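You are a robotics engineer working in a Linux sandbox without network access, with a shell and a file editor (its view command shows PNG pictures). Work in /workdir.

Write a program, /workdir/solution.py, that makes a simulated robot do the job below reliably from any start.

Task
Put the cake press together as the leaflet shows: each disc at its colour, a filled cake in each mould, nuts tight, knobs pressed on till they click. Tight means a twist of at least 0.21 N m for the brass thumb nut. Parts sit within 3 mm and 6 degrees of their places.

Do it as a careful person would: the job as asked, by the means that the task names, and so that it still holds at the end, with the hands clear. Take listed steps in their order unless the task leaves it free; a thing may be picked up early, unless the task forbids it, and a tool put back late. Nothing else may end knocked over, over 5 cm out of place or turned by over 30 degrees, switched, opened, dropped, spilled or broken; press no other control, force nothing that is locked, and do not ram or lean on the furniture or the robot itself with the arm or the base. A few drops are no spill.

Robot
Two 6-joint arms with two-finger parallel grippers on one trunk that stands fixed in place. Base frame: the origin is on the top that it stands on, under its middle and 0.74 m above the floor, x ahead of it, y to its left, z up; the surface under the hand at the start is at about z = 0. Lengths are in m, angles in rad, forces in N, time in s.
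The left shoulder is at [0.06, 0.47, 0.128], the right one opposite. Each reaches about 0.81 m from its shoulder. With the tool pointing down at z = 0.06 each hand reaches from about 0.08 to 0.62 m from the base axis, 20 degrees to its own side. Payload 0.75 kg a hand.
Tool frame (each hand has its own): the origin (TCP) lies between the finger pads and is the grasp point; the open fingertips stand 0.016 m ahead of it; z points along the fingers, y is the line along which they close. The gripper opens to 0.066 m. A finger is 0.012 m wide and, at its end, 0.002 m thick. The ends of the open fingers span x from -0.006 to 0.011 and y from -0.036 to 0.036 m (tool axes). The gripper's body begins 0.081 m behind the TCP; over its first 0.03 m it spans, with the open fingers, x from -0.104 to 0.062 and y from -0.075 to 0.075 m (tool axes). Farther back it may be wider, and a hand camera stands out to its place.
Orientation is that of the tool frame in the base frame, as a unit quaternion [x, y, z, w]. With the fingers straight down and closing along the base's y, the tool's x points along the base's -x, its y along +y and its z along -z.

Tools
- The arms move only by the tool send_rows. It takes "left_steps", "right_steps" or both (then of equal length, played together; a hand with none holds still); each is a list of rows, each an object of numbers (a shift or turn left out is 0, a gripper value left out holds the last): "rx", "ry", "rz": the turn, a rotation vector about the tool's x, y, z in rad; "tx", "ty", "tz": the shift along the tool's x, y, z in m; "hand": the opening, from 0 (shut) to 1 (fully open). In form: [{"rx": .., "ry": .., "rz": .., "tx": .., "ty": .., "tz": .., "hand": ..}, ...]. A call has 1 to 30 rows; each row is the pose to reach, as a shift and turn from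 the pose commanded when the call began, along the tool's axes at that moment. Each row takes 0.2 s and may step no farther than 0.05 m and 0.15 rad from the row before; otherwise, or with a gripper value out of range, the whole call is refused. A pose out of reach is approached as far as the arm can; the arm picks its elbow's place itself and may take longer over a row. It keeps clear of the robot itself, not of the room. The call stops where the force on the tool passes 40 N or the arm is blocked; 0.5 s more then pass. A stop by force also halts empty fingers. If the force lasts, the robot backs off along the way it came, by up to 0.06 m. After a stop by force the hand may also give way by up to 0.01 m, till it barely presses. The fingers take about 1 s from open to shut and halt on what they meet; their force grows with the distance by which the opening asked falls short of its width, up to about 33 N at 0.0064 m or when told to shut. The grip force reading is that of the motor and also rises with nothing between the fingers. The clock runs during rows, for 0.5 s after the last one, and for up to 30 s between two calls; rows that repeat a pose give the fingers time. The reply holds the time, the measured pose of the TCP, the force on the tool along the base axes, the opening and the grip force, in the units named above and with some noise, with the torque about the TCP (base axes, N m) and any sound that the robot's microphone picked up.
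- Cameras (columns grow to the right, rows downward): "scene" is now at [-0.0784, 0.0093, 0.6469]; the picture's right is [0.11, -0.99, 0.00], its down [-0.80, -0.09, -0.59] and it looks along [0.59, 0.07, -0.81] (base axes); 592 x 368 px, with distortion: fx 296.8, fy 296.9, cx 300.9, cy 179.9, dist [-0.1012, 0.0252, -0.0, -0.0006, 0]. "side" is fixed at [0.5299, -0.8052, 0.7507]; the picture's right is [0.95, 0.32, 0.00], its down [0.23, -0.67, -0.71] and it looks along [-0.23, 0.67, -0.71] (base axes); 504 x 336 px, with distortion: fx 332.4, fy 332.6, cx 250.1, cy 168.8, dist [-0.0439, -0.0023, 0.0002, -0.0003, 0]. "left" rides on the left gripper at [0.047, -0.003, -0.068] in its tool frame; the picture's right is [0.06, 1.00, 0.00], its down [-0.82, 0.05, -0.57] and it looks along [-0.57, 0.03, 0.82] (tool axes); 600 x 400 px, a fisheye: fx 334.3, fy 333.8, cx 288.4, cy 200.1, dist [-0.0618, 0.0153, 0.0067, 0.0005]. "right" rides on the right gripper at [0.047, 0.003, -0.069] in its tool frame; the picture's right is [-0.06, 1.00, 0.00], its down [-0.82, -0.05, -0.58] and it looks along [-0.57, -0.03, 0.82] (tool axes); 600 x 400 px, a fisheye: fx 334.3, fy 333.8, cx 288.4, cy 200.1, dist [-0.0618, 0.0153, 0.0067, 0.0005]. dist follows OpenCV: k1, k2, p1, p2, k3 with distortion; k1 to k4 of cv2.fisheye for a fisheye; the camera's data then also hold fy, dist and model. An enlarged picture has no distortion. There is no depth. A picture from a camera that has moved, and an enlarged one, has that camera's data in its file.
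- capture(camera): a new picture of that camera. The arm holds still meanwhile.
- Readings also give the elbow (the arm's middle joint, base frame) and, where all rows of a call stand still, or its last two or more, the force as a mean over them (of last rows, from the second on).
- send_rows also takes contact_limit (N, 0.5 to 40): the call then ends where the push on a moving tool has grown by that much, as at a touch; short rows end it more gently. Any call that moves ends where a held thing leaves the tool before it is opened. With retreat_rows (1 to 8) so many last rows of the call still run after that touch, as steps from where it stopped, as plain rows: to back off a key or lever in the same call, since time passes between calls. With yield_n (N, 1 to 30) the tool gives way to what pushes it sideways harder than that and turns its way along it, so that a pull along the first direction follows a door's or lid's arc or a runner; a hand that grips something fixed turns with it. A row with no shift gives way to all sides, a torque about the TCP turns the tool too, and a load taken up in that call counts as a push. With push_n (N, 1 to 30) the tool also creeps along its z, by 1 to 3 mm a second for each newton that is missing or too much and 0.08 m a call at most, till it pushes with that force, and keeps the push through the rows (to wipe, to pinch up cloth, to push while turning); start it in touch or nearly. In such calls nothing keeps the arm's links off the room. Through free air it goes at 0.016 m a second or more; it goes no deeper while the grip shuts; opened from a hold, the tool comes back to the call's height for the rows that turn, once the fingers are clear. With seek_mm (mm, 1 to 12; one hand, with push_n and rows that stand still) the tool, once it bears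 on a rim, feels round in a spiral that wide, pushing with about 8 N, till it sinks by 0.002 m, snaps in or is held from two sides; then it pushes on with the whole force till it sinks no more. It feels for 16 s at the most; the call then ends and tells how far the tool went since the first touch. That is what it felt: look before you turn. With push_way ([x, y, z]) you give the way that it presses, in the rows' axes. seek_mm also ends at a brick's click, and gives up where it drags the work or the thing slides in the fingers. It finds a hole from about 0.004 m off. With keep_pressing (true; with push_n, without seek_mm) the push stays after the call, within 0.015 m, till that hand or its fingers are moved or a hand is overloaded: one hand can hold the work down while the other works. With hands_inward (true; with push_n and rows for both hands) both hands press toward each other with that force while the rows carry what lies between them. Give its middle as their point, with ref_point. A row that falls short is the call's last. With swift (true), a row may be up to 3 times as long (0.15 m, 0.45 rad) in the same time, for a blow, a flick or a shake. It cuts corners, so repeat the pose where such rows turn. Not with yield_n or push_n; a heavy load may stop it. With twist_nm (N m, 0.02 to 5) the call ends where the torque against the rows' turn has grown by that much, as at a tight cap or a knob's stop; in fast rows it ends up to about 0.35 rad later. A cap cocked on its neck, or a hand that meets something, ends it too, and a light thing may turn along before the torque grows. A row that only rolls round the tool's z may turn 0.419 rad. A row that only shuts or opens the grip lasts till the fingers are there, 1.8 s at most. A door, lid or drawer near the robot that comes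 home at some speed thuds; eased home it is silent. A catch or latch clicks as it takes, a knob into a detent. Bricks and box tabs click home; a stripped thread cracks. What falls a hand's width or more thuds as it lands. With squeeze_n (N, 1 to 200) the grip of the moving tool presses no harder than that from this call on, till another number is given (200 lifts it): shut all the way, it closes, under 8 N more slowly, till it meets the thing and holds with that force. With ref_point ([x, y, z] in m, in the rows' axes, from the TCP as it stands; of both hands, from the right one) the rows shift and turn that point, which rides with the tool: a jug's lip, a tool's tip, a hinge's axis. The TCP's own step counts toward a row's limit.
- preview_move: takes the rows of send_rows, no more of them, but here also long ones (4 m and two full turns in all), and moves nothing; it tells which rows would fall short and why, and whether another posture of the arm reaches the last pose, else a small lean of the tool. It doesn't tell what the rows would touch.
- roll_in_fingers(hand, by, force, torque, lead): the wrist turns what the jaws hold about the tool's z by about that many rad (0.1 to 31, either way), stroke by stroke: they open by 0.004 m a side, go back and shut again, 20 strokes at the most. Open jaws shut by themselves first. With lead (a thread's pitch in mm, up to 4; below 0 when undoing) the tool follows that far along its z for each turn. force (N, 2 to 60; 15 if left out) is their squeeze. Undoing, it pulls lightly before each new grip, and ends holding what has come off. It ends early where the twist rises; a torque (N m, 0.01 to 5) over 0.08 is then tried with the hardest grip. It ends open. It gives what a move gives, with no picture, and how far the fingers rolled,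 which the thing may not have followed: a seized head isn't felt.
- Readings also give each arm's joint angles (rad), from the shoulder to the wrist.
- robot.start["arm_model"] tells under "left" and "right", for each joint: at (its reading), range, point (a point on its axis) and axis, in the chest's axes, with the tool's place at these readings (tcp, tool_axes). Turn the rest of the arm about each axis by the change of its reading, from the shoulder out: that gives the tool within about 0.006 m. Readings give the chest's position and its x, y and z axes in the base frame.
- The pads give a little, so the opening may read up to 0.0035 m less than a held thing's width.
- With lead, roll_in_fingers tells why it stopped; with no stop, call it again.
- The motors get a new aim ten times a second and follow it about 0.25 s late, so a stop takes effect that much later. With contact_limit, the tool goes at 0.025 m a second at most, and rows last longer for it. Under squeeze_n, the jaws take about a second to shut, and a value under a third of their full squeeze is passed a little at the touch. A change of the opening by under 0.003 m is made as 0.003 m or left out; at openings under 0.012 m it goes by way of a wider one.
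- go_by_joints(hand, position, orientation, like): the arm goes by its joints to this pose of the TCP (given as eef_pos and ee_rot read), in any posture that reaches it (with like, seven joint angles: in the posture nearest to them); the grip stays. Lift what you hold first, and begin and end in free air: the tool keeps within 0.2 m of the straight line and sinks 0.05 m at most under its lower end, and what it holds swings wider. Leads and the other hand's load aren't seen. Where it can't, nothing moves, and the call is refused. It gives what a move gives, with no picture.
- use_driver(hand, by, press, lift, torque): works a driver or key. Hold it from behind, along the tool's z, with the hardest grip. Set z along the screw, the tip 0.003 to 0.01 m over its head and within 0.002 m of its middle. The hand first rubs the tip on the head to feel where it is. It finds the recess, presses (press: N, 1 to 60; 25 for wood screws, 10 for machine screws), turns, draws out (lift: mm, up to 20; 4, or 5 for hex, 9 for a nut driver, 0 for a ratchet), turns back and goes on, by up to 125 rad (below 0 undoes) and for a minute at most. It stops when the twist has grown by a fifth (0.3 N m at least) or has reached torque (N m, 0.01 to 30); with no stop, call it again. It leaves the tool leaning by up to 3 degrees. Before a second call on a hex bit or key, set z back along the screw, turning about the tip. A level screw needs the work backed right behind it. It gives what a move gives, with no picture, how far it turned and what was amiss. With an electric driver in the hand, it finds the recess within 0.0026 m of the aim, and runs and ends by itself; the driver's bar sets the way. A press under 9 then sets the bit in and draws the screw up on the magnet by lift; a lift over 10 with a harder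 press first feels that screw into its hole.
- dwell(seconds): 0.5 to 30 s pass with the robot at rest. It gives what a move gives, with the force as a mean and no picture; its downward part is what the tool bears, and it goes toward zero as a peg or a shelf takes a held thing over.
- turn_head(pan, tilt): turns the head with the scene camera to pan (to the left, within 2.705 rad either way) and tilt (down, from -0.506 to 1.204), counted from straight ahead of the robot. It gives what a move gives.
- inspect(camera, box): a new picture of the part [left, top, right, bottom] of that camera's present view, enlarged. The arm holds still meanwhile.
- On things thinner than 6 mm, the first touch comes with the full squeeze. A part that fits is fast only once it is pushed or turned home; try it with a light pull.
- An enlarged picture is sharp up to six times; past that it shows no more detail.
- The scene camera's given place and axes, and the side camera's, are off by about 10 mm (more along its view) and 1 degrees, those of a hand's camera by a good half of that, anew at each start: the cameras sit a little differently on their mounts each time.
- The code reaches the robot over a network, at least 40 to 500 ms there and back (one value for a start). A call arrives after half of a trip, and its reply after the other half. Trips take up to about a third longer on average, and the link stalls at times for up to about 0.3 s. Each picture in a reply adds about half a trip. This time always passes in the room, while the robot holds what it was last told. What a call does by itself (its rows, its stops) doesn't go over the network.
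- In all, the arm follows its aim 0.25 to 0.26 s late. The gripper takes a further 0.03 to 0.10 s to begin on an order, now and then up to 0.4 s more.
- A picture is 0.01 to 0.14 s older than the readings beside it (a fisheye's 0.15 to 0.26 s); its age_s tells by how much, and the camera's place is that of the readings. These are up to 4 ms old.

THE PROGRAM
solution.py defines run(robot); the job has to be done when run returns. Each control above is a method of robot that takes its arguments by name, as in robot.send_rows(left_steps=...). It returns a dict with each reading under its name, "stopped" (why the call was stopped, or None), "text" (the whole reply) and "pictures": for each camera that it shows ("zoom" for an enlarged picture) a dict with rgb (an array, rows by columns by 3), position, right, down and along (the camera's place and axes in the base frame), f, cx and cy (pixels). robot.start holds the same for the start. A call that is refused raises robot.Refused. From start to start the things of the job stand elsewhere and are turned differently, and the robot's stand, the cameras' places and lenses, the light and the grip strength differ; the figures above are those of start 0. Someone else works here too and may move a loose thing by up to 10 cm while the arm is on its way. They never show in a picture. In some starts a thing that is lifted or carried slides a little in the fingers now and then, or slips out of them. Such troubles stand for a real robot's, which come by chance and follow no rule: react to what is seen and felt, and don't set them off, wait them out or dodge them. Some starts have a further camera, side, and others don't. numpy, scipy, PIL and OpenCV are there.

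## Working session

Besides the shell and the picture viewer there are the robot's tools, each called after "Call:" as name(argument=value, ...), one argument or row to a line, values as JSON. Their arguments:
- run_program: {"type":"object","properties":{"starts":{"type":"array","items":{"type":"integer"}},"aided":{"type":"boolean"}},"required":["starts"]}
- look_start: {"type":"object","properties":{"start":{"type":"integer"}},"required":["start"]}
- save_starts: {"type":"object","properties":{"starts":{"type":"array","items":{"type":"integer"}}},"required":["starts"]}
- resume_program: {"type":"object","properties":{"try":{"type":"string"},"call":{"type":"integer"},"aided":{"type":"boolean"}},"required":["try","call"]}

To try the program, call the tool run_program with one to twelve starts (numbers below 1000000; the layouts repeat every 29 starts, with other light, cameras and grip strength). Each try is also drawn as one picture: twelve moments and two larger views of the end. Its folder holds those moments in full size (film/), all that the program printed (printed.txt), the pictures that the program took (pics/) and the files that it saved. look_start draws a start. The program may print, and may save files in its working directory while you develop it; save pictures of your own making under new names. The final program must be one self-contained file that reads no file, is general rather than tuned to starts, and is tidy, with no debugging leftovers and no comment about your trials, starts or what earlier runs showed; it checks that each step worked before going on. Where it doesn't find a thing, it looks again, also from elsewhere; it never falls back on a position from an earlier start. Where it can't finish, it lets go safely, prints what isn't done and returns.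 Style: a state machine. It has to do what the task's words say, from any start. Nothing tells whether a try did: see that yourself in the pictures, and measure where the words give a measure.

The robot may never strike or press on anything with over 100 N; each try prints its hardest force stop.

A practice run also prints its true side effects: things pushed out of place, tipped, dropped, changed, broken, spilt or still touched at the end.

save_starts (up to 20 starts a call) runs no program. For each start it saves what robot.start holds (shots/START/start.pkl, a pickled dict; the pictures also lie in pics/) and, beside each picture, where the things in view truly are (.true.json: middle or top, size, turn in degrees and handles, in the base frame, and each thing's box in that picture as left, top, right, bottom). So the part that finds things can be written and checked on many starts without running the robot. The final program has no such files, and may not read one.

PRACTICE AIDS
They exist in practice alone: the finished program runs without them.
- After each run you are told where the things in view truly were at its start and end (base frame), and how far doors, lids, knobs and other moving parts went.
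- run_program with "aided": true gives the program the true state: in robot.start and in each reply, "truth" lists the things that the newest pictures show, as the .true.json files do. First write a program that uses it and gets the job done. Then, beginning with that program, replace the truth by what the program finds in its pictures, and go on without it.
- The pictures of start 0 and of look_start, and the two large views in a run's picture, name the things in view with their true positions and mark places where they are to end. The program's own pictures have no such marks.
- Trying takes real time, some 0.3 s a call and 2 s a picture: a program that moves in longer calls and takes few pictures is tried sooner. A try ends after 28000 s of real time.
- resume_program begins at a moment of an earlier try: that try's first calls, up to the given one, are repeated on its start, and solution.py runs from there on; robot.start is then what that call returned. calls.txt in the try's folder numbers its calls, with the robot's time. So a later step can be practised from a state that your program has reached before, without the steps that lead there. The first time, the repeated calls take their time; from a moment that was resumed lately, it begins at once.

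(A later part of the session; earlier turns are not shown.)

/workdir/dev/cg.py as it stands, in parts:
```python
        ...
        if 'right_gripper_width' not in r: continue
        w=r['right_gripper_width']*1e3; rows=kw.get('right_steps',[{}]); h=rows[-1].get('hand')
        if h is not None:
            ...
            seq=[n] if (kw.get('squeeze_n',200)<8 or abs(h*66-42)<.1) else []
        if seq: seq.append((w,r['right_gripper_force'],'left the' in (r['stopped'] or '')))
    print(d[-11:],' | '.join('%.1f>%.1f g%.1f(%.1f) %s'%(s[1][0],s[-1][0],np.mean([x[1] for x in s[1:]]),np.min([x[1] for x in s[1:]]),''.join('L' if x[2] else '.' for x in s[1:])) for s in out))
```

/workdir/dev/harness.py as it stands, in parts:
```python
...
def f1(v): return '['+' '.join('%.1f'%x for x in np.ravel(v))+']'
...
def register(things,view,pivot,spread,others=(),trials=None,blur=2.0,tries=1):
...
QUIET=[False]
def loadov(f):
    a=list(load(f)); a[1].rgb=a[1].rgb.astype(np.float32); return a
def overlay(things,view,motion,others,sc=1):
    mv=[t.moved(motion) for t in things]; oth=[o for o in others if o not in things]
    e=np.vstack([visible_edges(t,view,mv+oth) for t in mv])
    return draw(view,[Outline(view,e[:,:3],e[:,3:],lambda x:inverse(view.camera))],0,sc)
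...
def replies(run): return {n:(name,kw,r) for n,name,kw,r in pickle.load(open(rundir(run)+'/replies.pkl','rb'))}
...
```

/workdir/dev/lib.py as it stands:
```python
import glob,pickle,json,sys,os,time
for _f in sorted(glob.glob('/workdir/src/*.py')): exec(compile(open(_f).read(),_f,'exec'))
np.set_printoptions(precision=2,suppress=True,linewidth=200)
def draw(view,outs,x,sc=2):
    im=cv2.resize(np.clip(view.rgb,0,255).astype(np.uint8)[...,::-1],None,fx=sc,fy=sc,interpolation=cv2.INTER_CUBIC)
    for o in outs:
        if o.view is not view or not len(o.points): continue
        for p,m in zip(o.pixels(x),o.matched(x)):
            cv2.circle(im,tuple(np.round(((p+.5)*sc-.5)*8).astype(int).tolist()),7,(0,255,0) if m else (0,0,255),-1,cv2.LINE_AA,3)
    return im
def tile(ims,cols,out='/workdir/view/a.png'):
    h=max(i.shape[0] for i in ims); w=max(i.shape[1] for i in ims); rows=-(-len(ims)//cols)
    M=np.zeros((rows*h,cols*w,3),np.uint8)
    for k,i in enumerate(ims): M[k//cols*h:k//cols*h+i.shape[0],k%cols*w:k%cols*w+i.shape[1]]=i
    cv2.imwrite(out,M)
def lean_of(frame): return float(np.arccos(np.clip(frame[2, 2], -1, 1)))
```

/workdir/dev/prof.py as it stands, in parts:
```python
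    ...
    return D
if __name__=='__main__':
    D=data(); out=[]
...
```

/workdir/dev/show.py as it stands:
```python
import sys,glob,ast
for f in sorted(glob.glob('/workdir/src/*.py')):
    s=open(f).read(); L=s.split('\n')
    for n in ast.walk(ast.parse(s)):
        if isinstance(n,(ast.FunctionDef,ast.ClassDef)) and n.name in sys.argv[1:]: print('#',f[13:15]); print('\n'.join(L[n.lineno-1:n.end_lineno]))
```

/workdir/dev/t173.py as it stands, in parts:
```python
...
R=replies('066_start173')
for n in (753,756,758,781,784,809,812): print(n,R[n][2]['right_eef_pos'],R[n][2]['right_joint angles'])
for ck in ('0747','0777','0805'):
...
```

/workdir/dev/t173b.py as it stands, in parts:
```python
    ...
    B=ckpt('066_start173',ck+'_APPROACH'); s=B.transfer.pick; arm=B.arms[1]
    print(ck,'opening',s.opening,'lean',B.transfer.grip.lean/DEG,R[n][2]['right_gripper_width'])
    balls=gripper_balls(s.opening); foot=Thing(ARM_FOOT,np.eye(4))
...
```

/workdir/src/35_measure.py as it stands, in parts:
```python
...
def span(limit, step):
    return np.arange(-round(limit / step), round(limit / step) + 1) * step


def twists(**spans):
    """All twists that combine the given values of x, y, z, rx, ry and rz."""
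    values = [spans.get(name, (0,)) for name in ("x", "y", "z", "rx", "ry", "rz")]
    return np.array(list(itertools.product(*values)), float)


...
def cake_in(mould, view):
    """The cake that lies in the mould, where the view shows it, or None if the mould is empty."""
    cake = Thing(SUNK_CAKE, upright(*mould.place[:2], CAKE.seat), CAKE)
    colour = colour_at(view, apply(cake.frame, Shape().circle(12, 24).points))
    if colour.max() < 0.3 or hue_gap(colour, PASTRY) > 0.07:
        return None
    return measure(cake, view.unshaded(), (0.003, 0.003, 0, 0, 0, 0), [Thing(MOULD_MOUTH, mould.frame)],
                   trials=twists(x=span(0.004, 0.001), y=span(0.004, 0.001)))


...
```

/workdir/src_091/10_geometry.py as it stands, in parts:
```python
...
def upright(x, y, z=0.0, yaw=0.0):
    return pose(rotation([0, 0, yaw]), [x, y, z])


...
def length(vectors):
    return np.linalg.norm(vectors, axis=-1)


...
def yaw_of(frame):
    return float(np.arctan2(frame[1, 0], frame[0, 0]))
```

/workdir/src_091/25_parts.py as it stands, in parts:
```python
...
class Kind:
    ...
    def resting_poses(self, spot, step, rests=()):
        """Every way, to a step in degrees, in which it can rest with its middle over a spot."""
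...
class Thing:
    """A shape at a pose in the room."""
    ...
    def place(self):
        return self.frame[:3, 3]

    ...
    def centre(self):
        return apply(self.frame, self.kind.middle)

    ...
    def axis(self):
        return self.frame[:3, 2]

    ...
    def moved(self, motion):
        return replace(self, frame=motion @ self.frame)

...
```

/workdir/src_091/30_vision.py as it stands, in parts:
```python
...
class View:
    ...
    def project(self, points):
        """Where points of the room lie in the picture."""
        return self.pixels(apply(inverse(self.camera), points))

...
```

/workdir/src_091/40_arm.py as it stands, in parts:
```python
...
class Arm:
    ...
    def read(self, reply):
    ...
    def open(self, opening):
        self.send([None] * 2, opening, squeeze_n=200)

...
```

Call:
run_program(
  starts=[205,209],
  aided=true,
)

```text
start 205: the program ran to its end; ended at 965 s after 468 calls; force stops 0; side effects: none; picture: runs/092_start205/film.png
truly, at the start (base frame, m): red pattern disc middle [0.385, 0.237, 0.007], turned -86.0 degrees; tall ring mould middle [0.316, 0.391, 0.025], turned 176.0 degrees; filled cake middle [0.403, -0.272, 0.017], turned -87.0 degrees; plunger middle [0.009, -0.125, 0.057], turned 107.0 degrees; yellow pattern disc middle [0.388, 0.31, 0.007], turned 180.0 degrees; tall ring mould middle [0.472, 0.357, 0.025], turned 179.0 degrees; filled cake middle [0.478, -0.269, 0.017], turned -17.0 degrees; plunger middle [0.417, 0.116, 0.057], turned 123.0 degrees; green pattern disc middle [0.3, 0.317, 0.007], turned -84.0 degrees; tall ring mould middle [0.579, 0.461, 0.025], turned -28.0 degrees; filled cake middle [0.553, -0.265, 0.017], turned 53.0 degrees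; plunger middle [0.403, -0.012, 0.057], turned -63.0 degrees; guide bar middle [0.127, 0.039, 0.006], turned -73.0 degrees; black knob middle [0.127, 0.26, 0.014], turned -76.0 degrees; black knob middle [0.215, 0.276, 0.014], turned -95.0 degrees; black knob middle [0.06, 0.345, 0.014], turned 86.0 degrees
truly, at the end (base frame, m): red pattern disc middle [0.3, 0.148, 0.023], turned -107.0 degrees; tall ring mould middle [0.3, 0.148, 0.041], turned 137.0 degrees; filled cake middle [0.3, 0.147, 0.043], turned -52.0 degrees; plunger middle [0.009, -0.125, 0.057], turned 107.0 degrees; yellow pattern disc middle [0.3, 0.066, 0.023], turned 140.0 degrees; tall ring mould middle [0.301, 0.066, 0.041], turned 140.0 degrees; filled cake middle [0.301, 0.065, 0.043], turned 22.0 degrees; plunger middle [0.417, 0.116, 0.057], turned 123.0 degrees; green pattern disc middle [0.301, -0.018, 0.023], turned 0.0 degrees; tall ring mould middle [0.301, -0.017, 0.041], turned -87.0 degrees; filled cake middle [0.3, -0.018, 0.043], turned 102.0 degrees; plunger middle [0.403, -0.012, 0.057], turned -63.0 degrees; guide bar middle [0.127, 0.039, 0.006], turned -73.0 degrees; black knob middle [0.127, 0.26, 0.014], turned -76.0 degrees; black knob middle [0.215, 0.276, 0.014], turned -95.0 degrees; black knob middle [0.06, 0.345, 0.014], turned 86.0 degrees
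Setback in APPROACH: the mould is not where it was

start 209: the program ran to its end; ended at 1198 s after 563 calls; force stops 0; side effects: none; picture: runs/092_start209/film.png
truly, at the start (base frame, m): red pattern disc middle [0.384, 0.263, 0.007], turned -73.0 degrees; tall ring mould middle [0.257, 0.416, 0.025], turned -167.0 degrees; filled cake middle [0.245, -0.415, 0.017], turned -100.0 degrees; plunger middle [0.285, -0.272, 0.057], turned -168.0 degrees; yellow pattern disc middle [0.445, 0.042, 0.007], turned 171.0 degrees; tall ring mould middle [0.385, 0.349, 0.025], turned -94.0 degrees; filled cake middle [0.319, -0.429, 0.017], turned -30.0 degrees; plunger middle [0.397, -0.247, 0.057], turned -56.0 degrees; green pattern disc middle [0.259, 0.267, 0.007], turned 93.0 degrees; tall ring mould middle [0.392, 0.451, 0.025], turned 168.0 degrees; filled cake middle [0.393, -0.442, 0.017], turned 40.0 degrees; plunger middle [0.536, -0.334, 0.057], turned -53.0 degrees; guide bar middle [0.139, -0.041, 0.006], turned 101.0 degrees; black knob middle [0.233, 0.198, 0.014], turned 57.0 degrees; black knob middle [0.06, 0.154, 0.014], turned 13.0 degrees; black knob middle [0.141, 0.246, 0.014], turned -7.0 degrees
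truly, at the end (base frame, m): red pattern disc middle [0.3, 0.047, 0.023], turned -84.0 degrees; tall ring mould middle [0.3, -0.118, 0.041], turned 136.0 degrees; filled cake middle [0.302, -0.032, 0.053], turned -9.0 degrees; plunger middle [0.285, -0.272, 0.057], turned -168.0 degrees; yellow pattern disc middle [0.3, -0.036, 0.023], turned 167.0 degrees; tall ring mould middle [0.3, 0.047, 0.041], turned -134.0 degrees; filled cake middle [0.299, 0.048, 0.043], turned 180.0 degrees; plunger middle [0.397, -0.247, 0.057], turned -56.0 degrees; green pattern disc middle [0.3, -0.118, 0.023], turned 44.0 degrees; tall ring mould middle [0.301, -0.035, 0.041], turned -44.0 degrees; filled cake middle [0.393, -0.442, 0.017], turned 40.0 degrees; plunger middle [0.536, -0.334, 0.057], turned -53.0 degrees; guide bar middle [0.139, -0.041, 0.006], turned 101.0 degrees; black knob middle [0.233, 0.198, 0.014], turned 57.0 degrees; black knob middle [0.06, 0.154, 0.014], turned 13.0 degrees; black knob middle [0.141, 0.246, 0.014], turned -7.0 degrees
Setback in APPROACH: the mould is not where it was
Setback in CARRY: the right arm was stopped: stopped in row 10 (right hand): the held thing left the tool; the commanded pose is now the measured one
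Setback in SINK_CAKE: the right arm was stopped: stopped in row 3 (right hand): the held thing left the tool; the commanded pose is now the measured one
Setback in VERIFY_CAKE: the cake does not lie right in its mould
```

```bash
cd /workdir; grep -n -A70 "^CHOOSE.*cake 1" runs/092_start209/log.txt | cut -c1-190 | head -110; ls runs/092_start209/ck | tail -32 | tr '\n' ' '
```

```text
290:CHOOSE #420 t=910 cpu=1.2 cake 1 right final from [244.3 -414.5 4.0] lean 0 cost 0.0
291-    ov180 find_part cake m=0.89 [-0.1 -0.6 -0.0 0.0 -0.0 -0.0]
292-    ov181 shows_dome cake m=0.93 [0.1 0.1 -0.5 0.0 -0.0 -0.0]
293-    ov182 find_part cake m=0.84 [-0.1 0.3 -0.1 0.0 -0.0 -0.0]
294-    ov183 shows_dome cake m=0.93 [0.2 0.1 -0.5 0.0 -0.0 0.0]
295-  APPROACH #420 t=923 cpu=0.5 
296-  GRASP #426 t=932 cpu=0.0 w=40.7 part-goal [-54.7 -380.3 -10.7]
297-    ov184 part_in_fingers cake m=0.88 [-0.3 0.0 0.0 0.0 -0.0 -0.0]
298-    ov185 part_in_fingers cake m=0.85 [-0.4 0.0 -0.0 0.0 -0.0 -0.0]
299-    ov186 part_in_fingers cake m=0.90 [-0.4 0.0 -0.0 0.0 -0.0 -0.0]
300-  CARRY #429 t=949 cpu=0.7 w=40.7 part-goal [-0.1 -1.2 46.9]
301-    ov187 part_in_fingers cake m=0.90 [-0.5 0.0 -0.0 0.0 -0.0 -0.0]
302-    ov188 find_receiver mould m=0.74 [0.1 0.8 -0.0 0.0 -0.0 0.0]
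303-    ov189 part_in_fingers cake m=0.88 [-0.5 0.0 -0.0 0.0 -0.0 -0.0]
304-    ov190 find_receiver mould m=0.68 [-0.2 -0.3 -0.0 0.0 -0.0 -0.0]
305-  ALIGN #438 t=955 cpu=0.3 w=40.7 part-goal [-0.1 1.6 38.8]
306-    #450 send_rows: stopped in row 3 (right hand): the held thing left the tool; the commanded pose is now the measured one
307-!! Setback in SINK_CAKE: the right arm was stopped: stopped in row 3 (right hand): the held thing left the tool; the commanded pose is now the measured one
308-  SINK_CAKE #443 t=969 cpu=0.1 w=11.9 part-goal [1.1 3.4 29.8]
309-  RECOVER #450 t=972 cpu=0.0 
310-  SURVEY #452 t=984 cpu=11.0 
311-  CALIBRATE #464 t=984 cpu=0.0 
312-  SEARCH #464 t=984 cpu=0.0 
313-CHOOSE #464 t=984 cpu=0.0 
314-    ov191 cake_in cake m=0.35 [-1.8 -1.1 -0.0 0.0 -0.0 -0.0]
315-  CHECK_MOULD #464 t=1012 cpu=1.0 
316-    ov192 find_receiver mould m=0.81 [1.3 0.3 -0.0 -0.0 -0.0 0.0]
317-    ov193 cake_in cake m=0.53 [4.3 4.8 0.0 -0.0 0.0 0.0]
318-  VERIFY_CAKE #469 t=1012 cpu=0.1 part-goal [5.6 6.5 0.0] tilt 0.0 TRUE [4.6 6.9 10.0] tilt 96
319-  LEVEL_CAKE #470 t=1023 cpu=0.1 
320-  VIEW_CAKE #474 t=1030 cpu=0.8 
321-    ov194 find_receiver mould m=0.92 [-0.1 0.4 -0.0 -0.0 -0.0 0.0]
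322-    ov195 cake_in cake m=0.25 [-1.1 0.1 0.0 -0.0 -0.0 -0.0]
323-  VERIFY_CAKE #477 t=1030 cpu=0.1 part-goal [-0.0 2.2 0.0] tilt 0.0 TRUE [4.6 7.9 10.0] tilt 98
324-  CENTRE_CAKE #478 t=1062 cpu=0.2 
325-  VIEW_CAKE #493 t=1067 cpu=0.8 
326-    ov196 find_receiver mould m=0.86 [0.8 -0.3 -0.0 0.0 -0.0 0.0]
327-    ov197 cake_in cake m=0.49 [-0.7 3.4 0.0 -0.0 -0.0 -0.0]
328-  VERIFY_CAKE #496 t=1067 cpu=0.2 part-goal [0.1 3.1 0.0] tilt 0.0 TRUE [2.6 2.9 10.0] tilt 98
329-  LEVEL_CAKE #497 t=1077 cpu=0.1 
330-  VIEW_CAKE #501 t=1084 cpu=0.8 
331-    ov198 find_receiver mould m=0.78 [-0.7 0.6 -0.0 -0.0 -0.0 0.0]
332-    ov199 cake_in cake m=0.58 [0.7 3.3 0.0 -0.0 0.0 -0.0]
333-  VERIFY_CAKE #504 t=1084 cpu=0.1 part-goal [0.8 3.6 0.0] tilt 0.0 TRUE [3.6 2.9 10.0] tilt 98
334-  CENTRE_CAKE #505 t=1112 cpu=0.2 
335-  VIEW_CAKE #518 t=1118 cpu=0.7 
336-    ov200 find_receiver mould m=0.87 [-0.5 -1.3 -0.0 0.0 -0.0 -0.0]
337-    ov201 cake_in cake m=0.54 [0.4 3.7 0.0 -0.0 -0.0 0.0]
338-  VERIFY_CAKE #521 t=1118 cpu=0.1 part-goal [-0.1 2.4 0.0] tilt 0.0 TRUE [1.6 2.9 10.0] tilt 98
339-  LEVEL_CAKE #522 t=1128 cpu=0.1 
340-  VIEW_CAKE #526 t=1134 cpu=0.7 
341-    ov202 find_receiver mould m=0.78 [0.4 0.5 -0.0 -0.0 0.0 0.0]
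342-    ov203 cake_in cake m=0.58 [0.2 3.8 0.0 -0.0 0.0 0.0]
343-!! Setback in VERIFY_CAKE: the cake does not lie right in its mould
344-  VERIFY_CAKE #529 t=1134 cpu=0.1 part-goal [0.1 3.0 0.0] tilt 0.0 TRUE [2.6 2.9 10.0] tilt 98
345-  RECOVER #530 t=1137 cpu=0.0 
346-  SURVEY #532 t=1149 cpu=2.7 
347-  CALIBRATE #544 t=1149 cpu=0.0 
348-  SEARCH #544 t=1149 cpu=0.0 
349-CHOOSE #544 t=1149 cpu=0.0 
350-    ov204 cake_in cake m=0.67 [0.3 3.3 0.0 -0.0 0.0 0.0]
351-  CHECK_MOULD #544 t=1169 cpu=0.9 
352-    ov205 find_receiver mould m=0.85 [0.1 -0.4 -0.0 0.0 -0.0 0.0]
353-    ov206 cake_in cake m=0.62 [-0.0 3.5 0.0 -0.0 -0.0 0.0]
354-  VERIFY_CAKE #549 t=1169 cpu=0.1 part-goal [0.0 2.3 0.0] tilt 0.0 TRUE [2.6 2.9 10.0] tilt 98
355-  CENTRE_CAKE #550 t=1198 cpu=0.2 
0443_SINK_CAKE.pkl 0450_RECOVER.pkl 0452_SURVEY.pkl 0464_CALIBRATE.pkl 0464_CHECK_MOULD.pkl 0464_CHOOSE.pkl 0464_SEARCH.pkl 0469_VERIFY_CAKE.pkl 0470_LEVEL_CAKE.pkl 0474_VIEW_CAKE.pkl 0477_VERIFY_CAKE.pkl 0478_CENTRE_CAKE.pkl 0493_VIEW_CAKE.pkl 0496_VERIFY_CAKE.pkl 0497_LEVEL_CAKE.pkl 0501_VIEW_CAKE.pkl 0504_VERIFY_CAKE.pkl 0505_CENTRE_CAKE.pkl 0518_VIEW_CAKE.pkl 0521_VERIFY_CAKE.pkl 0522_LEVEL_CAKE.pkl 0526_VIEW_CAKE.pkl 0529_VERIFY_CAKE.pkl 0530_RECOVER.pkl 0532_SURVEY.pkl 0544_CALIBRATE.pkl 0544_CHECK_MOULD.pkl 0544_CHOOSE.pkl 0544_SEARCH.pkl 0549_VERIFY_CAKE.pkl 0550_CENTRE_CAKE.pkl 0563_END.pkl 
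```

```bash
cd /workdir; sed -n '/^class Arm/,$p' src/40_arm.py
```

```text
class Arm:
    """One arm. Its aims allow for sag and friction; its poses and joints are the true ones."""

    def __init__(self, robot, hand):
        self.robot, self.hand = robot, hand
        self.side = np.sign(SHOULDERS[hand][1])
        self.shoulder = upright(*np.array(SHOULDERS[hand]) * MM, 0.128)
        self.held = None      # a part, with its pose in the tool's frame
        self.command = None   # the pose last commanded, from the shoulder
        self.clicked = False  # whether it has heard something snap home
        self.read(robot.start)
        given = View(robot.start["pictures"][hand]).given
        self.geometry = Geometry(self.shoulder, inverse(self.shoulder @ self.read_pose) @ given)

    def read(self, reply):
        matrix = Rotation.from_quat(reply[self.hand + "_ee_rot"]).as_matrix()
        self.read_pose = inverse(self.shoulder) @ pose(matrix, reply[self.hand + "_eef_pos"])
        coarse = np.delete(reply[self.hand + "_joint angles"], 2) * np.where(JOINT_AXES @ UP, -self.side, 1)
        frames = joint_frames(coarse)
        rest = self.read_pose[:3, 3] - frames[6, :3, 3]
        self.readings = coarse + np.linalg.lstsq(levers(frames, frames[6, :3, 3]).T, rest, rcond=0.02)[0]
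        self.opening = reply[self.hand + "_gripper_width"]
        self.squeeze = reply[self.hand + "_gripper_force"]
        self.clicked |= any(sound in str(reply.get("heard")) for sound in ("snap", "click"))
        return reply

    @property
    def load(self):
        return self.held.kind.mass if self.held else 0.0

    @property
    def joints(self):
        return self.readings + self.geometry.slack(self.readings, self.load)

    @property
    def base(self):
        return self.geometry.base

    @property
    def limits(self):
        return np.array([JOINT_LOW, JOINT_HIGH]) + self.geometry.zeros

    @property
    def tool(self):
        return self.base @ joint_frames(self.joints)[6]

    def joints_for(self, tool):
        return joints_at(inverse(self.base) @ tool)

    def aim(self, joints, sense):
        """The command that brings the joints there as they turn in the given senses."""
        readings = self.geometry.readings_for(joints, self.load)
        torques = gravity_torques(readings, self.load)
        play = PLAY + PLAY_UNDER_LOAD * np.abs(torques)
        return joint_frames(readings - DROOP - SOFTNESS * torques + sense * play)[6]

    def relax(self):
        """Commands the arm to stay where it is without pressing on anything."""
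        aim = self.aim(self.joints, 0)
        goal = self.shoulder @ aim
        try:
            self.read(self.robot.go_by_joints(hand=self.hand, position=goal[:3, 3].tolist(),
                                              orientation=Rotation.from_matrix(goal[:3, :3]).as_quat().tolist()))
        except self.robot.Refused:
            self.shy_away()
        self.command = aim

    def shy_away(self):
        """The robot keeps its hands off its own body: moves a little away from the nearest part of that."""
        place = (self.shoulder @ self.read_pose)[:3, 3]
        away = min(place * (1, 1, 0), (place - self.shoulder[:3, 3]) * (1, 1, 0), key=length)
        row = dict(zip(ROW_KEYS, (0.012 * unit(away) @ self.read_pose[:3, :3]).tolist()))
        self.read(self.robot.send_rows(**{self.hand + "_steps": [row] * 2}))
        self.command = None
        raise Setback(f"the {self.hand} hand has come too near the robot's body")

    def send(self, aims, opening=None, **options):
        """Sends one row for each aim; an aim of None holds the command."""
        if self.command is None:
            self.relax()
        rows = []
        for aim in aims:
            step = np.eye(4) if aim is None else inverse(self.command) @ aim
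            rows.append(dict(zip(ROW_KEYS, difference(step, np.eye(4)).tolist())))
            if opening is not None:
                rows[-1]["hand"] = float(np.clip(opening / FULL_OPENING, 0, 1))
        reply = self.read(self.robot.send_rows(**{self.hand + "_steps": rows}, **options))
        if reply["stopped"] or "push_n" in options or "out of reach" in reply["text"]:
            self.command = None
        elif aims[-1] is not None:
            self.command = aims[-1]
        return reply

    def follow(self, path):
        """Moves smoothly through joint angles that lie close together."""
        path = np.vstack([self.joints, np.clip(path, *self.limits)])
        tools = joint_frames(path)[:, 6]
        steps = np.array([difference(after, before) for before, after in zip(tools, tools[1:])])
        turns = np.abs(np.diff(path, axis=0))
        times = np.r_[0, np.cumsum(np.maximum.reduce([length(steps[:, :3]) / 0.022, length(steps[:, 3:]) / 0.075,
                                                      turns.max(1) / 0.075]) + 1e-9)]
        count = int(max(times[-1], 20 * np.sqrt(min(turns.sum(0).max(), 1)))) + 1
        if count > 28:
            half = np.searchsorted(times, times[-1] / 2)
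            self.follow(path[1:half + 1])
            self.follow(path[half + 1:])
            return
        share = np.linspace(0, 1, count + 1)
        rows = np.array([np.interp(share ** 2 * (3 - 2 * share) * times[-1], times, angles) for angles in path.T]).T
        senses = np.sign(np.diff(rows, axis=0)) * (turns.sum(0) > LEAST_TURN)
        aims = [self.aim(joints, sense) for joints, sense in zip(rows[1:], senses)]
        reply = self.send(aims + [aims[-1], self.aim(rows[-1], 0)], swift=True)
        if reply["stopped"]:
            raise Setback(f"the {self.hand} arm was stopped: {reply['stopped']}")
        if "robot's body" in reply["text"] and length((self.base @ tools[-1] - self.tool)[:3, 3]) > 0.02:
            self.shy_away()

    def move_straight(self, goal):
        start = self.tool
        way = difference(goal, start)
        way[3:] *= np.abs(way[3:]) > 0.004
        count = int(max(length(way[:3]) / 0.01, length(way[3:]) / 0.03)) + 1
        self.follow([self.joints_for(nudged(start, way * (step + 1) / count)) for step in range(count)])

    def settle(self, goal, tolerance, tries=5):
        """Moves to the goal again and again till the tool is that close beside it."""
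        for _ in range(tries):
            error = difference(goal, self.tool)
            if length(error[:2]) < tolerance and abs(error[2]) < tolerance + MM and length(error[3:]) < 0.012:
                return
            self.move_straight(goal)
        error = difference(goal, self.tool)
        if length(error[:2]) > tolerance + 0.003 or abs(error[2]) > 0.008:
            raise Setback(f"the {self.hand} hand does not get where it should")

    def push(self, tool, force):
        """Pushes from that pose of the tool with about that force."""
        joints = self.joints_for(tool)
        frames = joint_frames(joints)
        torques = levers(frames, frames[6, :3, 3]) @ force
        sense = np.clip(torques / min(1, 0.3 * length(force)), -1, 1)
        return self.send([self.aim(joints + torques / STIFFNESS, sense)] * 3, swift=True)

    def sink_till_touch(self, depth=0.3, force=6):
        """Lets the tool sink under a light push till it rests on something, or by the depth."""
        start, sunk = self.tool, 0.0
        while sunk < depth:
            self.push(shifted(start, -sunk * UP), -force * UP)
            before, sunk = sunk, start[2, 3] - self.tool[2, 3]
            if sunk < before + MM:
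                return

    def roll(self, angle, step, sink=0.0, **options):
        """Turns the last joint by the angle, a step in each row, while the tool sinks."""
        joints, count = self.joints, int(abs(angle) / step) + 1
        turns = self.joints_for(shifted(self.tool, -sink * UP)) - joints
        turns[5] = angle
        sense = np.sign(turns) * (np.abs(turns) > LEAST_TURN)
        return self.send([self.aim(joints + turns * (row + 1) / count, sense) for row in range(count)],
                         swift=True, **options)

    def open(self, opening):
        self.send([None] * 2, opening, squeeze_n=200)

    def shut(self, force):
        self.send([None] * 4, 0.0, squeeze_n=force)

    @property
    def empty(self):
        """Whether shut fingers have met each other."""
        return self.opening < 0.002

    def grips(self, width):
        return 0.75 * width - 0.002 < self.opening < width + 0.002 and self.squeeze > 0.6

    def capture(self):
        return View(self.robot.capture(camera=self.hand)["pictures"][self.hand])

    def look(self):
        """A picture from the hand, with its true pose and the fingers masked."""
        view = self.capture()
        view.camera = self.tool @ self.geometry.mount
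        points = finger_edges(self.opening).points
        mask = np.zeros(view.blocked.shape, np.uint8)
        for side in (-1, 1):
            finger = points[side * points[:, 1] > 0]
            root = [(x, side * (self.opening / 2 + y), -0.055) for x in (-0.029, 0.027) for y in (0.005, 0.03)]
            pixels = view.project(apply(self.tool, np.vstack([finger, root])))
            cv2.fillConvexPoly(mask, cv2.convexHull(np.int32(pixels)), 1)
        view.blocked = cv2.dilate(mask, np.ones((11, 11))) > 0
        return view
```

```bash
cd /workdir/dev; python - <<'E'
from harness import *
R=replies('092_start209')
def cake(r,near):
    T=r.get('truth'); T=T['things'] if isinstance(T,dict) else T or []
    c=sorted([t for t in T if 'cake' in t['name']],key=lambda t:length(np.array(t['centre'])-near))
    return (f1(np.array(c[0]['centre'])*1000),c[0]['tilt'],c[0].get('yaw')) if c else None
for n in list(range(440,453)):
    name,kw,r=R[n]; rows=kw.get('right_steps',[])
    print(n,name,len(rows),'hand',rows[-1].get('hand') if rows else '',kw.get('squeeze_n'),f1(np.array(r['right_eef_pos'])*1000),'w %.1f f %.1f'%(r['right_gripper_width']*1000,r['right_gripper_force']),r['stopped'],cake(r,np.array([.3,-.035,.06])))
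E
cat sc.py; ls /tmp/dev_runs | wc -l; du -sh /tmp/dev_runs; grep -n "SINK_CAKE" -B3 ../runs/092_start209/log.txt | cut -c1-150 | head -20
```

```text
440 send_rows 5 hand None None [301.8 -29.8 98.3] w 40.7 f 3.8 None ('[299.0 -34.0 82.0]', 0, -60.0)
441 send_rows 3 hand None None [302.2 -29.5 98.1] w 40.7 f 3.9 None ('[300.0 -33.0 82.0]', 0, -60.0)
"""sc.py RUNPAT: cake release details"""
from harness import *
for d in sorted(glob.glob('/workdir/runs/%s*'%sys.argv[1])):
    run=os.path.basename(d); R=replies(run); cks=sorted(glob.glob(d+'/ck/*'))
    for i,f in enumerate(cks):
        if 'SINK_CAKE' not in f: continue
        A=load(f)[0]; n=int(os.path.basename(f)[:4]); m=int(os.path.basename(cks[i+1])[:4]); arm=A.arm; g=A.transfer.goal[:3,3]; line=''
        for k in range(n,m+1):
            r=R[k][2]; c=[t for t in r.get('truth',[]) if 'cake' in t['name'] and length(np.array(t['centre'])[:2]-g[:2])<.02]
            if c and R[k][0]!='capture': line+=' | %.0f %s t%d'%(r[arm.hand+'_gripper_width']*1e3,','.join('%.0f'%x for x in (np.array(c[0]['centre'])-g)*1e3),c[0]['tilt'])
        print(run[:3],run[9:],'lean %3.0f'%(A.transfer.grip.lean/DEG),'held',f1(arm.held.centre*1e3),line)
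48
26G	/tmp/dev_runs
274-    ov174 part_in_fingers cake m=0.74 [0.1 0.0 -0.0 0.0 -0.0 0.0]
275-    ov175 find_receiver mould m=0.00 [0.0 0.0 0.0 0.0 0.0 0.0]
276-  ALIGN #376 t=802 cpu=0.2 w=41.8 part-goal [-1.0 1.0 37.7]
277:  SINK_CAKE #380 t=812 cpu=0.1 
--
304-    ov190 find_receiver mould m=0.68 [-0.2 -0.3 -0.0 0.0 -0.0 -0.0]
305-  ALIGN #438 t=955 cpu=0.3 w=40.7 part-goal [-0.1 1.6 38.8]
306-    #450 send_rows: stopped in row 3 (right hand): the held thing left the tool; the commanded pose is now the measured one
307:!! Setback in SINK_CAKE: the right arm was stopped: stopped in row 3 (right hand): the held thing left the tool; the commanded pose is now the mea
308:  SINK_CAKE #443 t=969 cpu=0.1 w=11.9 part-goal [1.1 3.4 29.8]Traceback (most recent call last):
  File "<stdin>", line 9, in <module>
KeyError: 'right_eef_pos'
```

```bash
cd /workdir/dev; python - <<'E'
from harness import *
R=replies('092_start209')
def cake(r,near):
    T=r.get('truth'); T=T['things'] if isinstance(T,dict) else T or []
    c=sorted([t for t in T if 'cake' in t['name']],key=lambda t:length(np.array(t['centre'])-near))
    return (f1(np.array(c[0]['centre'])*1000),c[0]['tilt'],c[0].get('yaw')) if c else None
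for n in list(range(443,453)):
    name,kw,r=R[n]; rows=kw.get('right_steps',[])
    if 'right_eef_pos' in r: print(n,name,len(rows),'hand',rows[-1].get('hand') if rows else '',kw.get('squeeze_n'),f1(np.array(r['right_eef_pos'])*1000),'w %.1f f %.1f'%(r['right_gripper_width']*1000,r['right_gripper_force']),r['stopped'],cake(r,np.array([.3,-.035,.06])))
E
python sc.py 092; ls -d /tmp/dev_runs/* | xargs -n1 basename | tr '\n' ' '; for d in ../runs/0[89]*; do [ -L $d/ck ] && echo $d $(readlink $d/ck); done
```

```text
443 send_rows 4 hand None None [301.9 -29.8 97.3] w 40.7 f 4.1 None ('[300.0 -34.0 81.0]', 0, -60.0)
444 send_rows 7 hand None None [301.9 -29.5 76.1] w 40.7 f 3.6 None ('[300.0 -34.0 60.0]', 1, -60.0)
445 send_rows 2 hand 0.6545454545454545 200 [302.2 -28.5 80.3] w 43.6 f 0.1 None ('[304.0 -27.0 53.0]', 92, -24.0)
446 send_rows 4 hand 0.0 6 [302.3 -28.9 80.7] w 37.1 f 3.7 None ('[302.0 -27.0 54.0]', 89, -23.0)
447 send_rows 4 hand None None [302.6 -29.5 83.8] w 33.8 f 3.5 None ('[303.0 -27.0 54.0]', 89, -22.0)
448 send_rows 2 hand 0.5499999999999999 200 [302.6 -29.4 84.0] w 36.0 f 1.1 None ('[303.0 -27.0 53.0]', 90, -20.0)
449 send_rows 4 hand 0.0 6 [302.3 -29.0 84.9] w 28.8 f 3.1 None ('[303.0 -27.0 51.0]', 91, -22.0)
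450 send_rows 5 hand None None [303.1 -28.2 88.3] w 11.9 f 2.2 stopped in row 3 (right hand): the held thing left the tool; the commanded pose is now the measured one ('[303.0 -27.0 51.0]', 92, -24.0)
451 go_by_joints 0 hand  None [302.1 -27.6 88.8] w 0.0 f 0.6 None ('[304.0 -27.0 50.0]', 92, -23.0)
452 send_rows 2 hand 0.9090909090909091 200 [303.0 -27.6 89.2] w 59.4 f 0.2 None ('[304.0 -28.0 53.0]', 96, -18.0)
092 205 lean  30 held [3.8 -0.0 15.1]  | 40 1,2,49 t1 | 40 2,2,32 t1 | 43 3,-2,13 t0 | 0 3,-2,13 t0 | 0 3,-2,13 t0
092 205 lean  10 held [3.2 0.0 14.8]  | 41 2,0,30 t0 | 43 2,-2,13 t0 | 0 2,-2,13 t0 | 0 2,-2,13 t0
092 205 lean   0 held [2.4 0.0 16.7]  | 41 1,0,51 t0 | 41 1,0,27 t0 | 42 -1,0,13 t0 | 0 -1,0,13 t0 | 0 -1,0,13 t0
092 209 lean -10 held [1.9 -0.1 14.7]  | 41 1,-0,28 t0 | 42 -0,1,13 t0 | 0 -0,1,13 t0 | 0 -0,1,13 t0
092 209 lean   0 held [2.1 -0.0 14.7]  | 41 1,1,51 t0 | 41 1,1,30 t1 | 44 5,8,23 t92 | 37 3,8,24 t89 | 34 4,8,24 t89 | 36 4,8,23 t90 | 29 4,8,21 t91 | 12 4,8,21 t92
066_start169_1798824296 066_start170_1798824285 066_start171_1798824285 066_start172_1798824285 066_start173_1798824272 066_start174_1798824283 066_start175_1798824295 066_start176_1798824274 066_start177_1798824274 066_start178_1798824294 066_start179_1798824273 066_start180_1798824297 067_start173_1798827553 068_start173_1798827967 069_start173_1798828050 070_start170_1798829562 071_start170_1798831221 072_start170_1798832765 073_start170_1798833199 074_start170_1798833757 075_start170_1798834136 076_start170_1798834764 077_start170_1798835072 078_start170_1798835801 079_start173_1798837087 080_start181_1798837877 080_start182_1798837865 080_start183_1798837876 080_start184_1798837865 080_start185_1798837864 080_start186_1798837877 080_start187_1798837854 080_start188_1798837854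 080_start189_1798837854 080_start190_1798837875 080_start191_1798837854 080_start192_1798837865 081_start184_1798842556 082_start184_1798843552 083_start184_1798843782 085_start197_1798848860 085_start200_1798848860 087_start0_1798855674 088_start0_1798855712 089_start197_1798857795 090_start200_1798859041 092_start205_1798863682 092_start209_1798863682 ../runs/085_start197 /tmp/dev_runs/085_start197_1798848860/ck
../runs/085_start200 /tmp/dev_runs/085_start200_1798848860/ck
../runs/087_start0 /tmp/dev_runs/087_start0_1798855674/ck
../runs/088_start0 /tmp/dev_runs/088_start0_1798855712/ck
../runs/089_start197 /tmp/dev_runs/089_start197_1798857795/ck
../runs/090_start200 /tmp/dev_runs/090_start200_1798859041/ck
../runs/092_start205 /tmp/dev_runs/092_start205_1798863682/ck
../runs/092_start209 /tmp/dev_runs/092_start209_1798863682/ck
```

```bash
cd /workdir/dev; python show.py unshaded; cat > edge.py <<'E'
from harness import *
QUIET[0]=True
def on_edge(mouth, view, tilt=96):
    x,y=mouth.place[:2]; sights=[]
    for frame in CAKE.resting_poses((x,y,CAKE.seat),20,((tilt,0.024),))[1:]:
        guess=Thing(CAKE.shape,frame,CAKE)
        trials=twists(x=span(0.003,0.0015),y=span(0.01,0.002),rz=span(7*DEG,7*DEG))
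        motion,match,_=register([guess],view,upright(x,y,guess.centre[2],yaw_of(frame)),(0.002,0.01,0.001,0.1,0,0.3),[mouth],trials,blur=2.5)
        sights.append(replace(guess.moved(motion),match=match))
    return sorted(sights,key=lambda s:-s.match)
if __name__=='__main__':
    ims=[]
    for pat in sys.argv[1:]:
      for d in sorted(glob.glob('/tmp/dev_runs/%s*'%pat)):
        for f in sorted(glob.glob(d+'/ov/*.pkl'),key=lambda f:int(os.path.basename(f)[:-4])):
            with open(f,'rb') as h: head=h.read(400)
            if b'SUNK_CAKE' not in head: continue
            things,view,pivot,spread,others,trials,blur,tries=loadov(f)
            m=register(things,view,pivot,spread,others,trials,blur,tries)[1]
            t=time.time(); s=on_edge(others[0],view); b=s[0]
            opp=max([x.match for x in s if x.axis@b.axis<0],default=0)
            print(os.path.basename(d)[:12],os.path.basename(f),'flat %.2f edge %.2f opp %.2f'%(m,b.match,opp),f1((b.centre-others[0].place)*1e3),'tilt %.0f head %.0f'%(b.tilt/DEG,np.arctan2(b.axis[1],b.axis[0])/DEG),'%.1fs'%(time.time()-t),flush=True)
            if b.match>m-.1:
                im=overlay([b],view,np.eye(4),others,2); c=np.int32(view.project(b.centre)*2); c=np.clip(c,150,[1050,650]); ims.append(im[c[1]-150:c[1]+150,c[0]-150:c[0]+150])
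    while len(ims)%6: ims.append(0*ims[0])
    if ims: cv2.imwrite('../view/a.png',np.vstack([np.hstack(ims[i:i+6]) for i in range(0,len(ims),6)]))
E
python edge.py 092 070
```

```text
# 30
    def unshaded(self):
        """The view with nothing but its hues, so that light and shade make no edges."""
        view = copy(self)
        levels = np.log(cv2.GaussianBlur(self.rgb, (0, 0), 0.7) + 6)
        view.rgb, view._directions = 250 * (levels - levels.mean(-1, keepdims=True)), {}
        return view
092_start205 152.pkl flat 0.88 edge 0.48 opp 0.42 [-1.3 3.8 37.5] tilt 101 head -75 0.3s
092_start205 154.pkl flat 0.86 edge 0.78 opp 0.48 [-2.5 1.5 37.3] tilt 104 head -68 0.3s
092_start205 169.pkl flat 0.88 edge 0.69 opp 0.49 [-2.6 -0.4 36.9] tilt 101 head -89 0.3s
092_start205 171.pkl flat 0.89 edge 0.65 opp 0.40 [-2.7 -0.5 37.0] tilt 101 head -79 0.3s
092_start205 187.pkl flat 0.89 edge 0.63 opp 0.42 [-3.7 0.7 36.9] tilt 103 head 78 0.3s
092_start205 189.pkl flat 0.90 edge 0.59 opp 0.50 [1.3 -3.8 36.7] tilt 98 head 15 0.3s
092_start209 177.pkl flat 0.88 edge 0.78 opp 0.61 [-2.4 1.9 37.0] tilt 109 head -51 0.3s
092_start209 179.pkl flat 0.85 edge 0.68 opp 0.46 [0.4 2.5 36.6] tilt 101 head -25 0.3s
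092_start209 191.pkl flat 0.35 edge 0.84 opp 0.69 [3.1 5.7 37.2] tilt 100 head 67 0.3s
092_start209 193.pkl flat 0.53 edge 0.67 opp 0.65 [4.9 4.8 36.7] tilt 95 head -120 0.3s
092_start209 195.pkl flat 0.23 edge 0.78 opp 0.66 [1.5 7.0 36.9] tilt 98 head 77 0.3s
092_start209 197.pkl flat 0.52 edge 0.87 opp 0.65 [0.7 3.1 37.2] tilt 102 head 70 0.3s
092_start209 199.pkl flat 0.58 edge 0.87 opp 0.67 [1.8 2.9 37.1] tilt 103 head 71 0.3s
092_start209 201.pkl flat 0.57 edge 0.64 opp 0.59 [4.6 3.7 36.8] tilt 93 head -114 0.3s
092_start209 203.pkl flat 0.58 edge 0.86 opp 0.70 [1.3 3.4 37.3] tilt 102 head 73 0.3s
092_start209 204.pkl flat 0.65 edge 0.75 opp 0.55 [1.4 3.1 36.6] tilt 90 head -107 0.3s
092_start209 206.pkl flat 0.62 edge 0.68 opp 0.57 [1.1 3.4 36.6] tilt 90 head -106 0.3s
070_start170 11.pkl flat 0.41 edge 0.82 opp 0.70 [-3.0 -3.2 38.9] tilt 92 head -127 0.3s
070_start170 13.pkl flat 0.41 edge 0.78 opp 0.73 [-2.4 -2.9 38.9] tilt 92 head -125 0.4s
070_start170 15.pkl flat 0.48 edge 0.88 opp 0.77 [-2.6 -2.1 39.0] tilt 89 head -124 0.3s
070_start170 17.pkl flat 0.47 edge 0.75 opp 0.75 [-0.9 -1.2 38.9] tilt 96 head 54 0.4s
070_start170 19.pkl flat 0.49 edge 0.82 opp 0.77 [-0.9 -1.2 39.1] tilt 92 head -119 0.3s
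070_start170 21.pkl flat 0.48 edge 0.82 opp 0.78 [-1.3 -1.1 39.0] tilt 89 head -115 0.3s
070_start170 23.pkl flat 0.47 edge 0.88 opp 0.77 [-1.5 -1.1 39.1] tilt 89 head -115 0.3s
070_start170 25.pkl flat 0.42 edge 0.78 opp 0.78 [-0.9 -0.6 38.8] tilt 96 head 64 0.3s
070_start170 27.pkl flat 0.46 edge 0.78 opp 0.78 [-0.1 0.1 38.9] tilt 97 head 64 0.3s
070_start170 29.pkl flat 0.47 edge 0.85 opp 0.81 [-1.5 -1.3 39.1] tilt 87 head -113 0.3s
070_start170 31.pkl flat 0.47 edge 0.82 opp 0.79 [-1.0 -0.4 39.0] tilt 93 head -109 0.3s
070_start170 33.pkl flat 0.44 edge 0.79 opp 0.74 [-0.9 -1.5 39.0] tilt 87 head -111 0.3s
```

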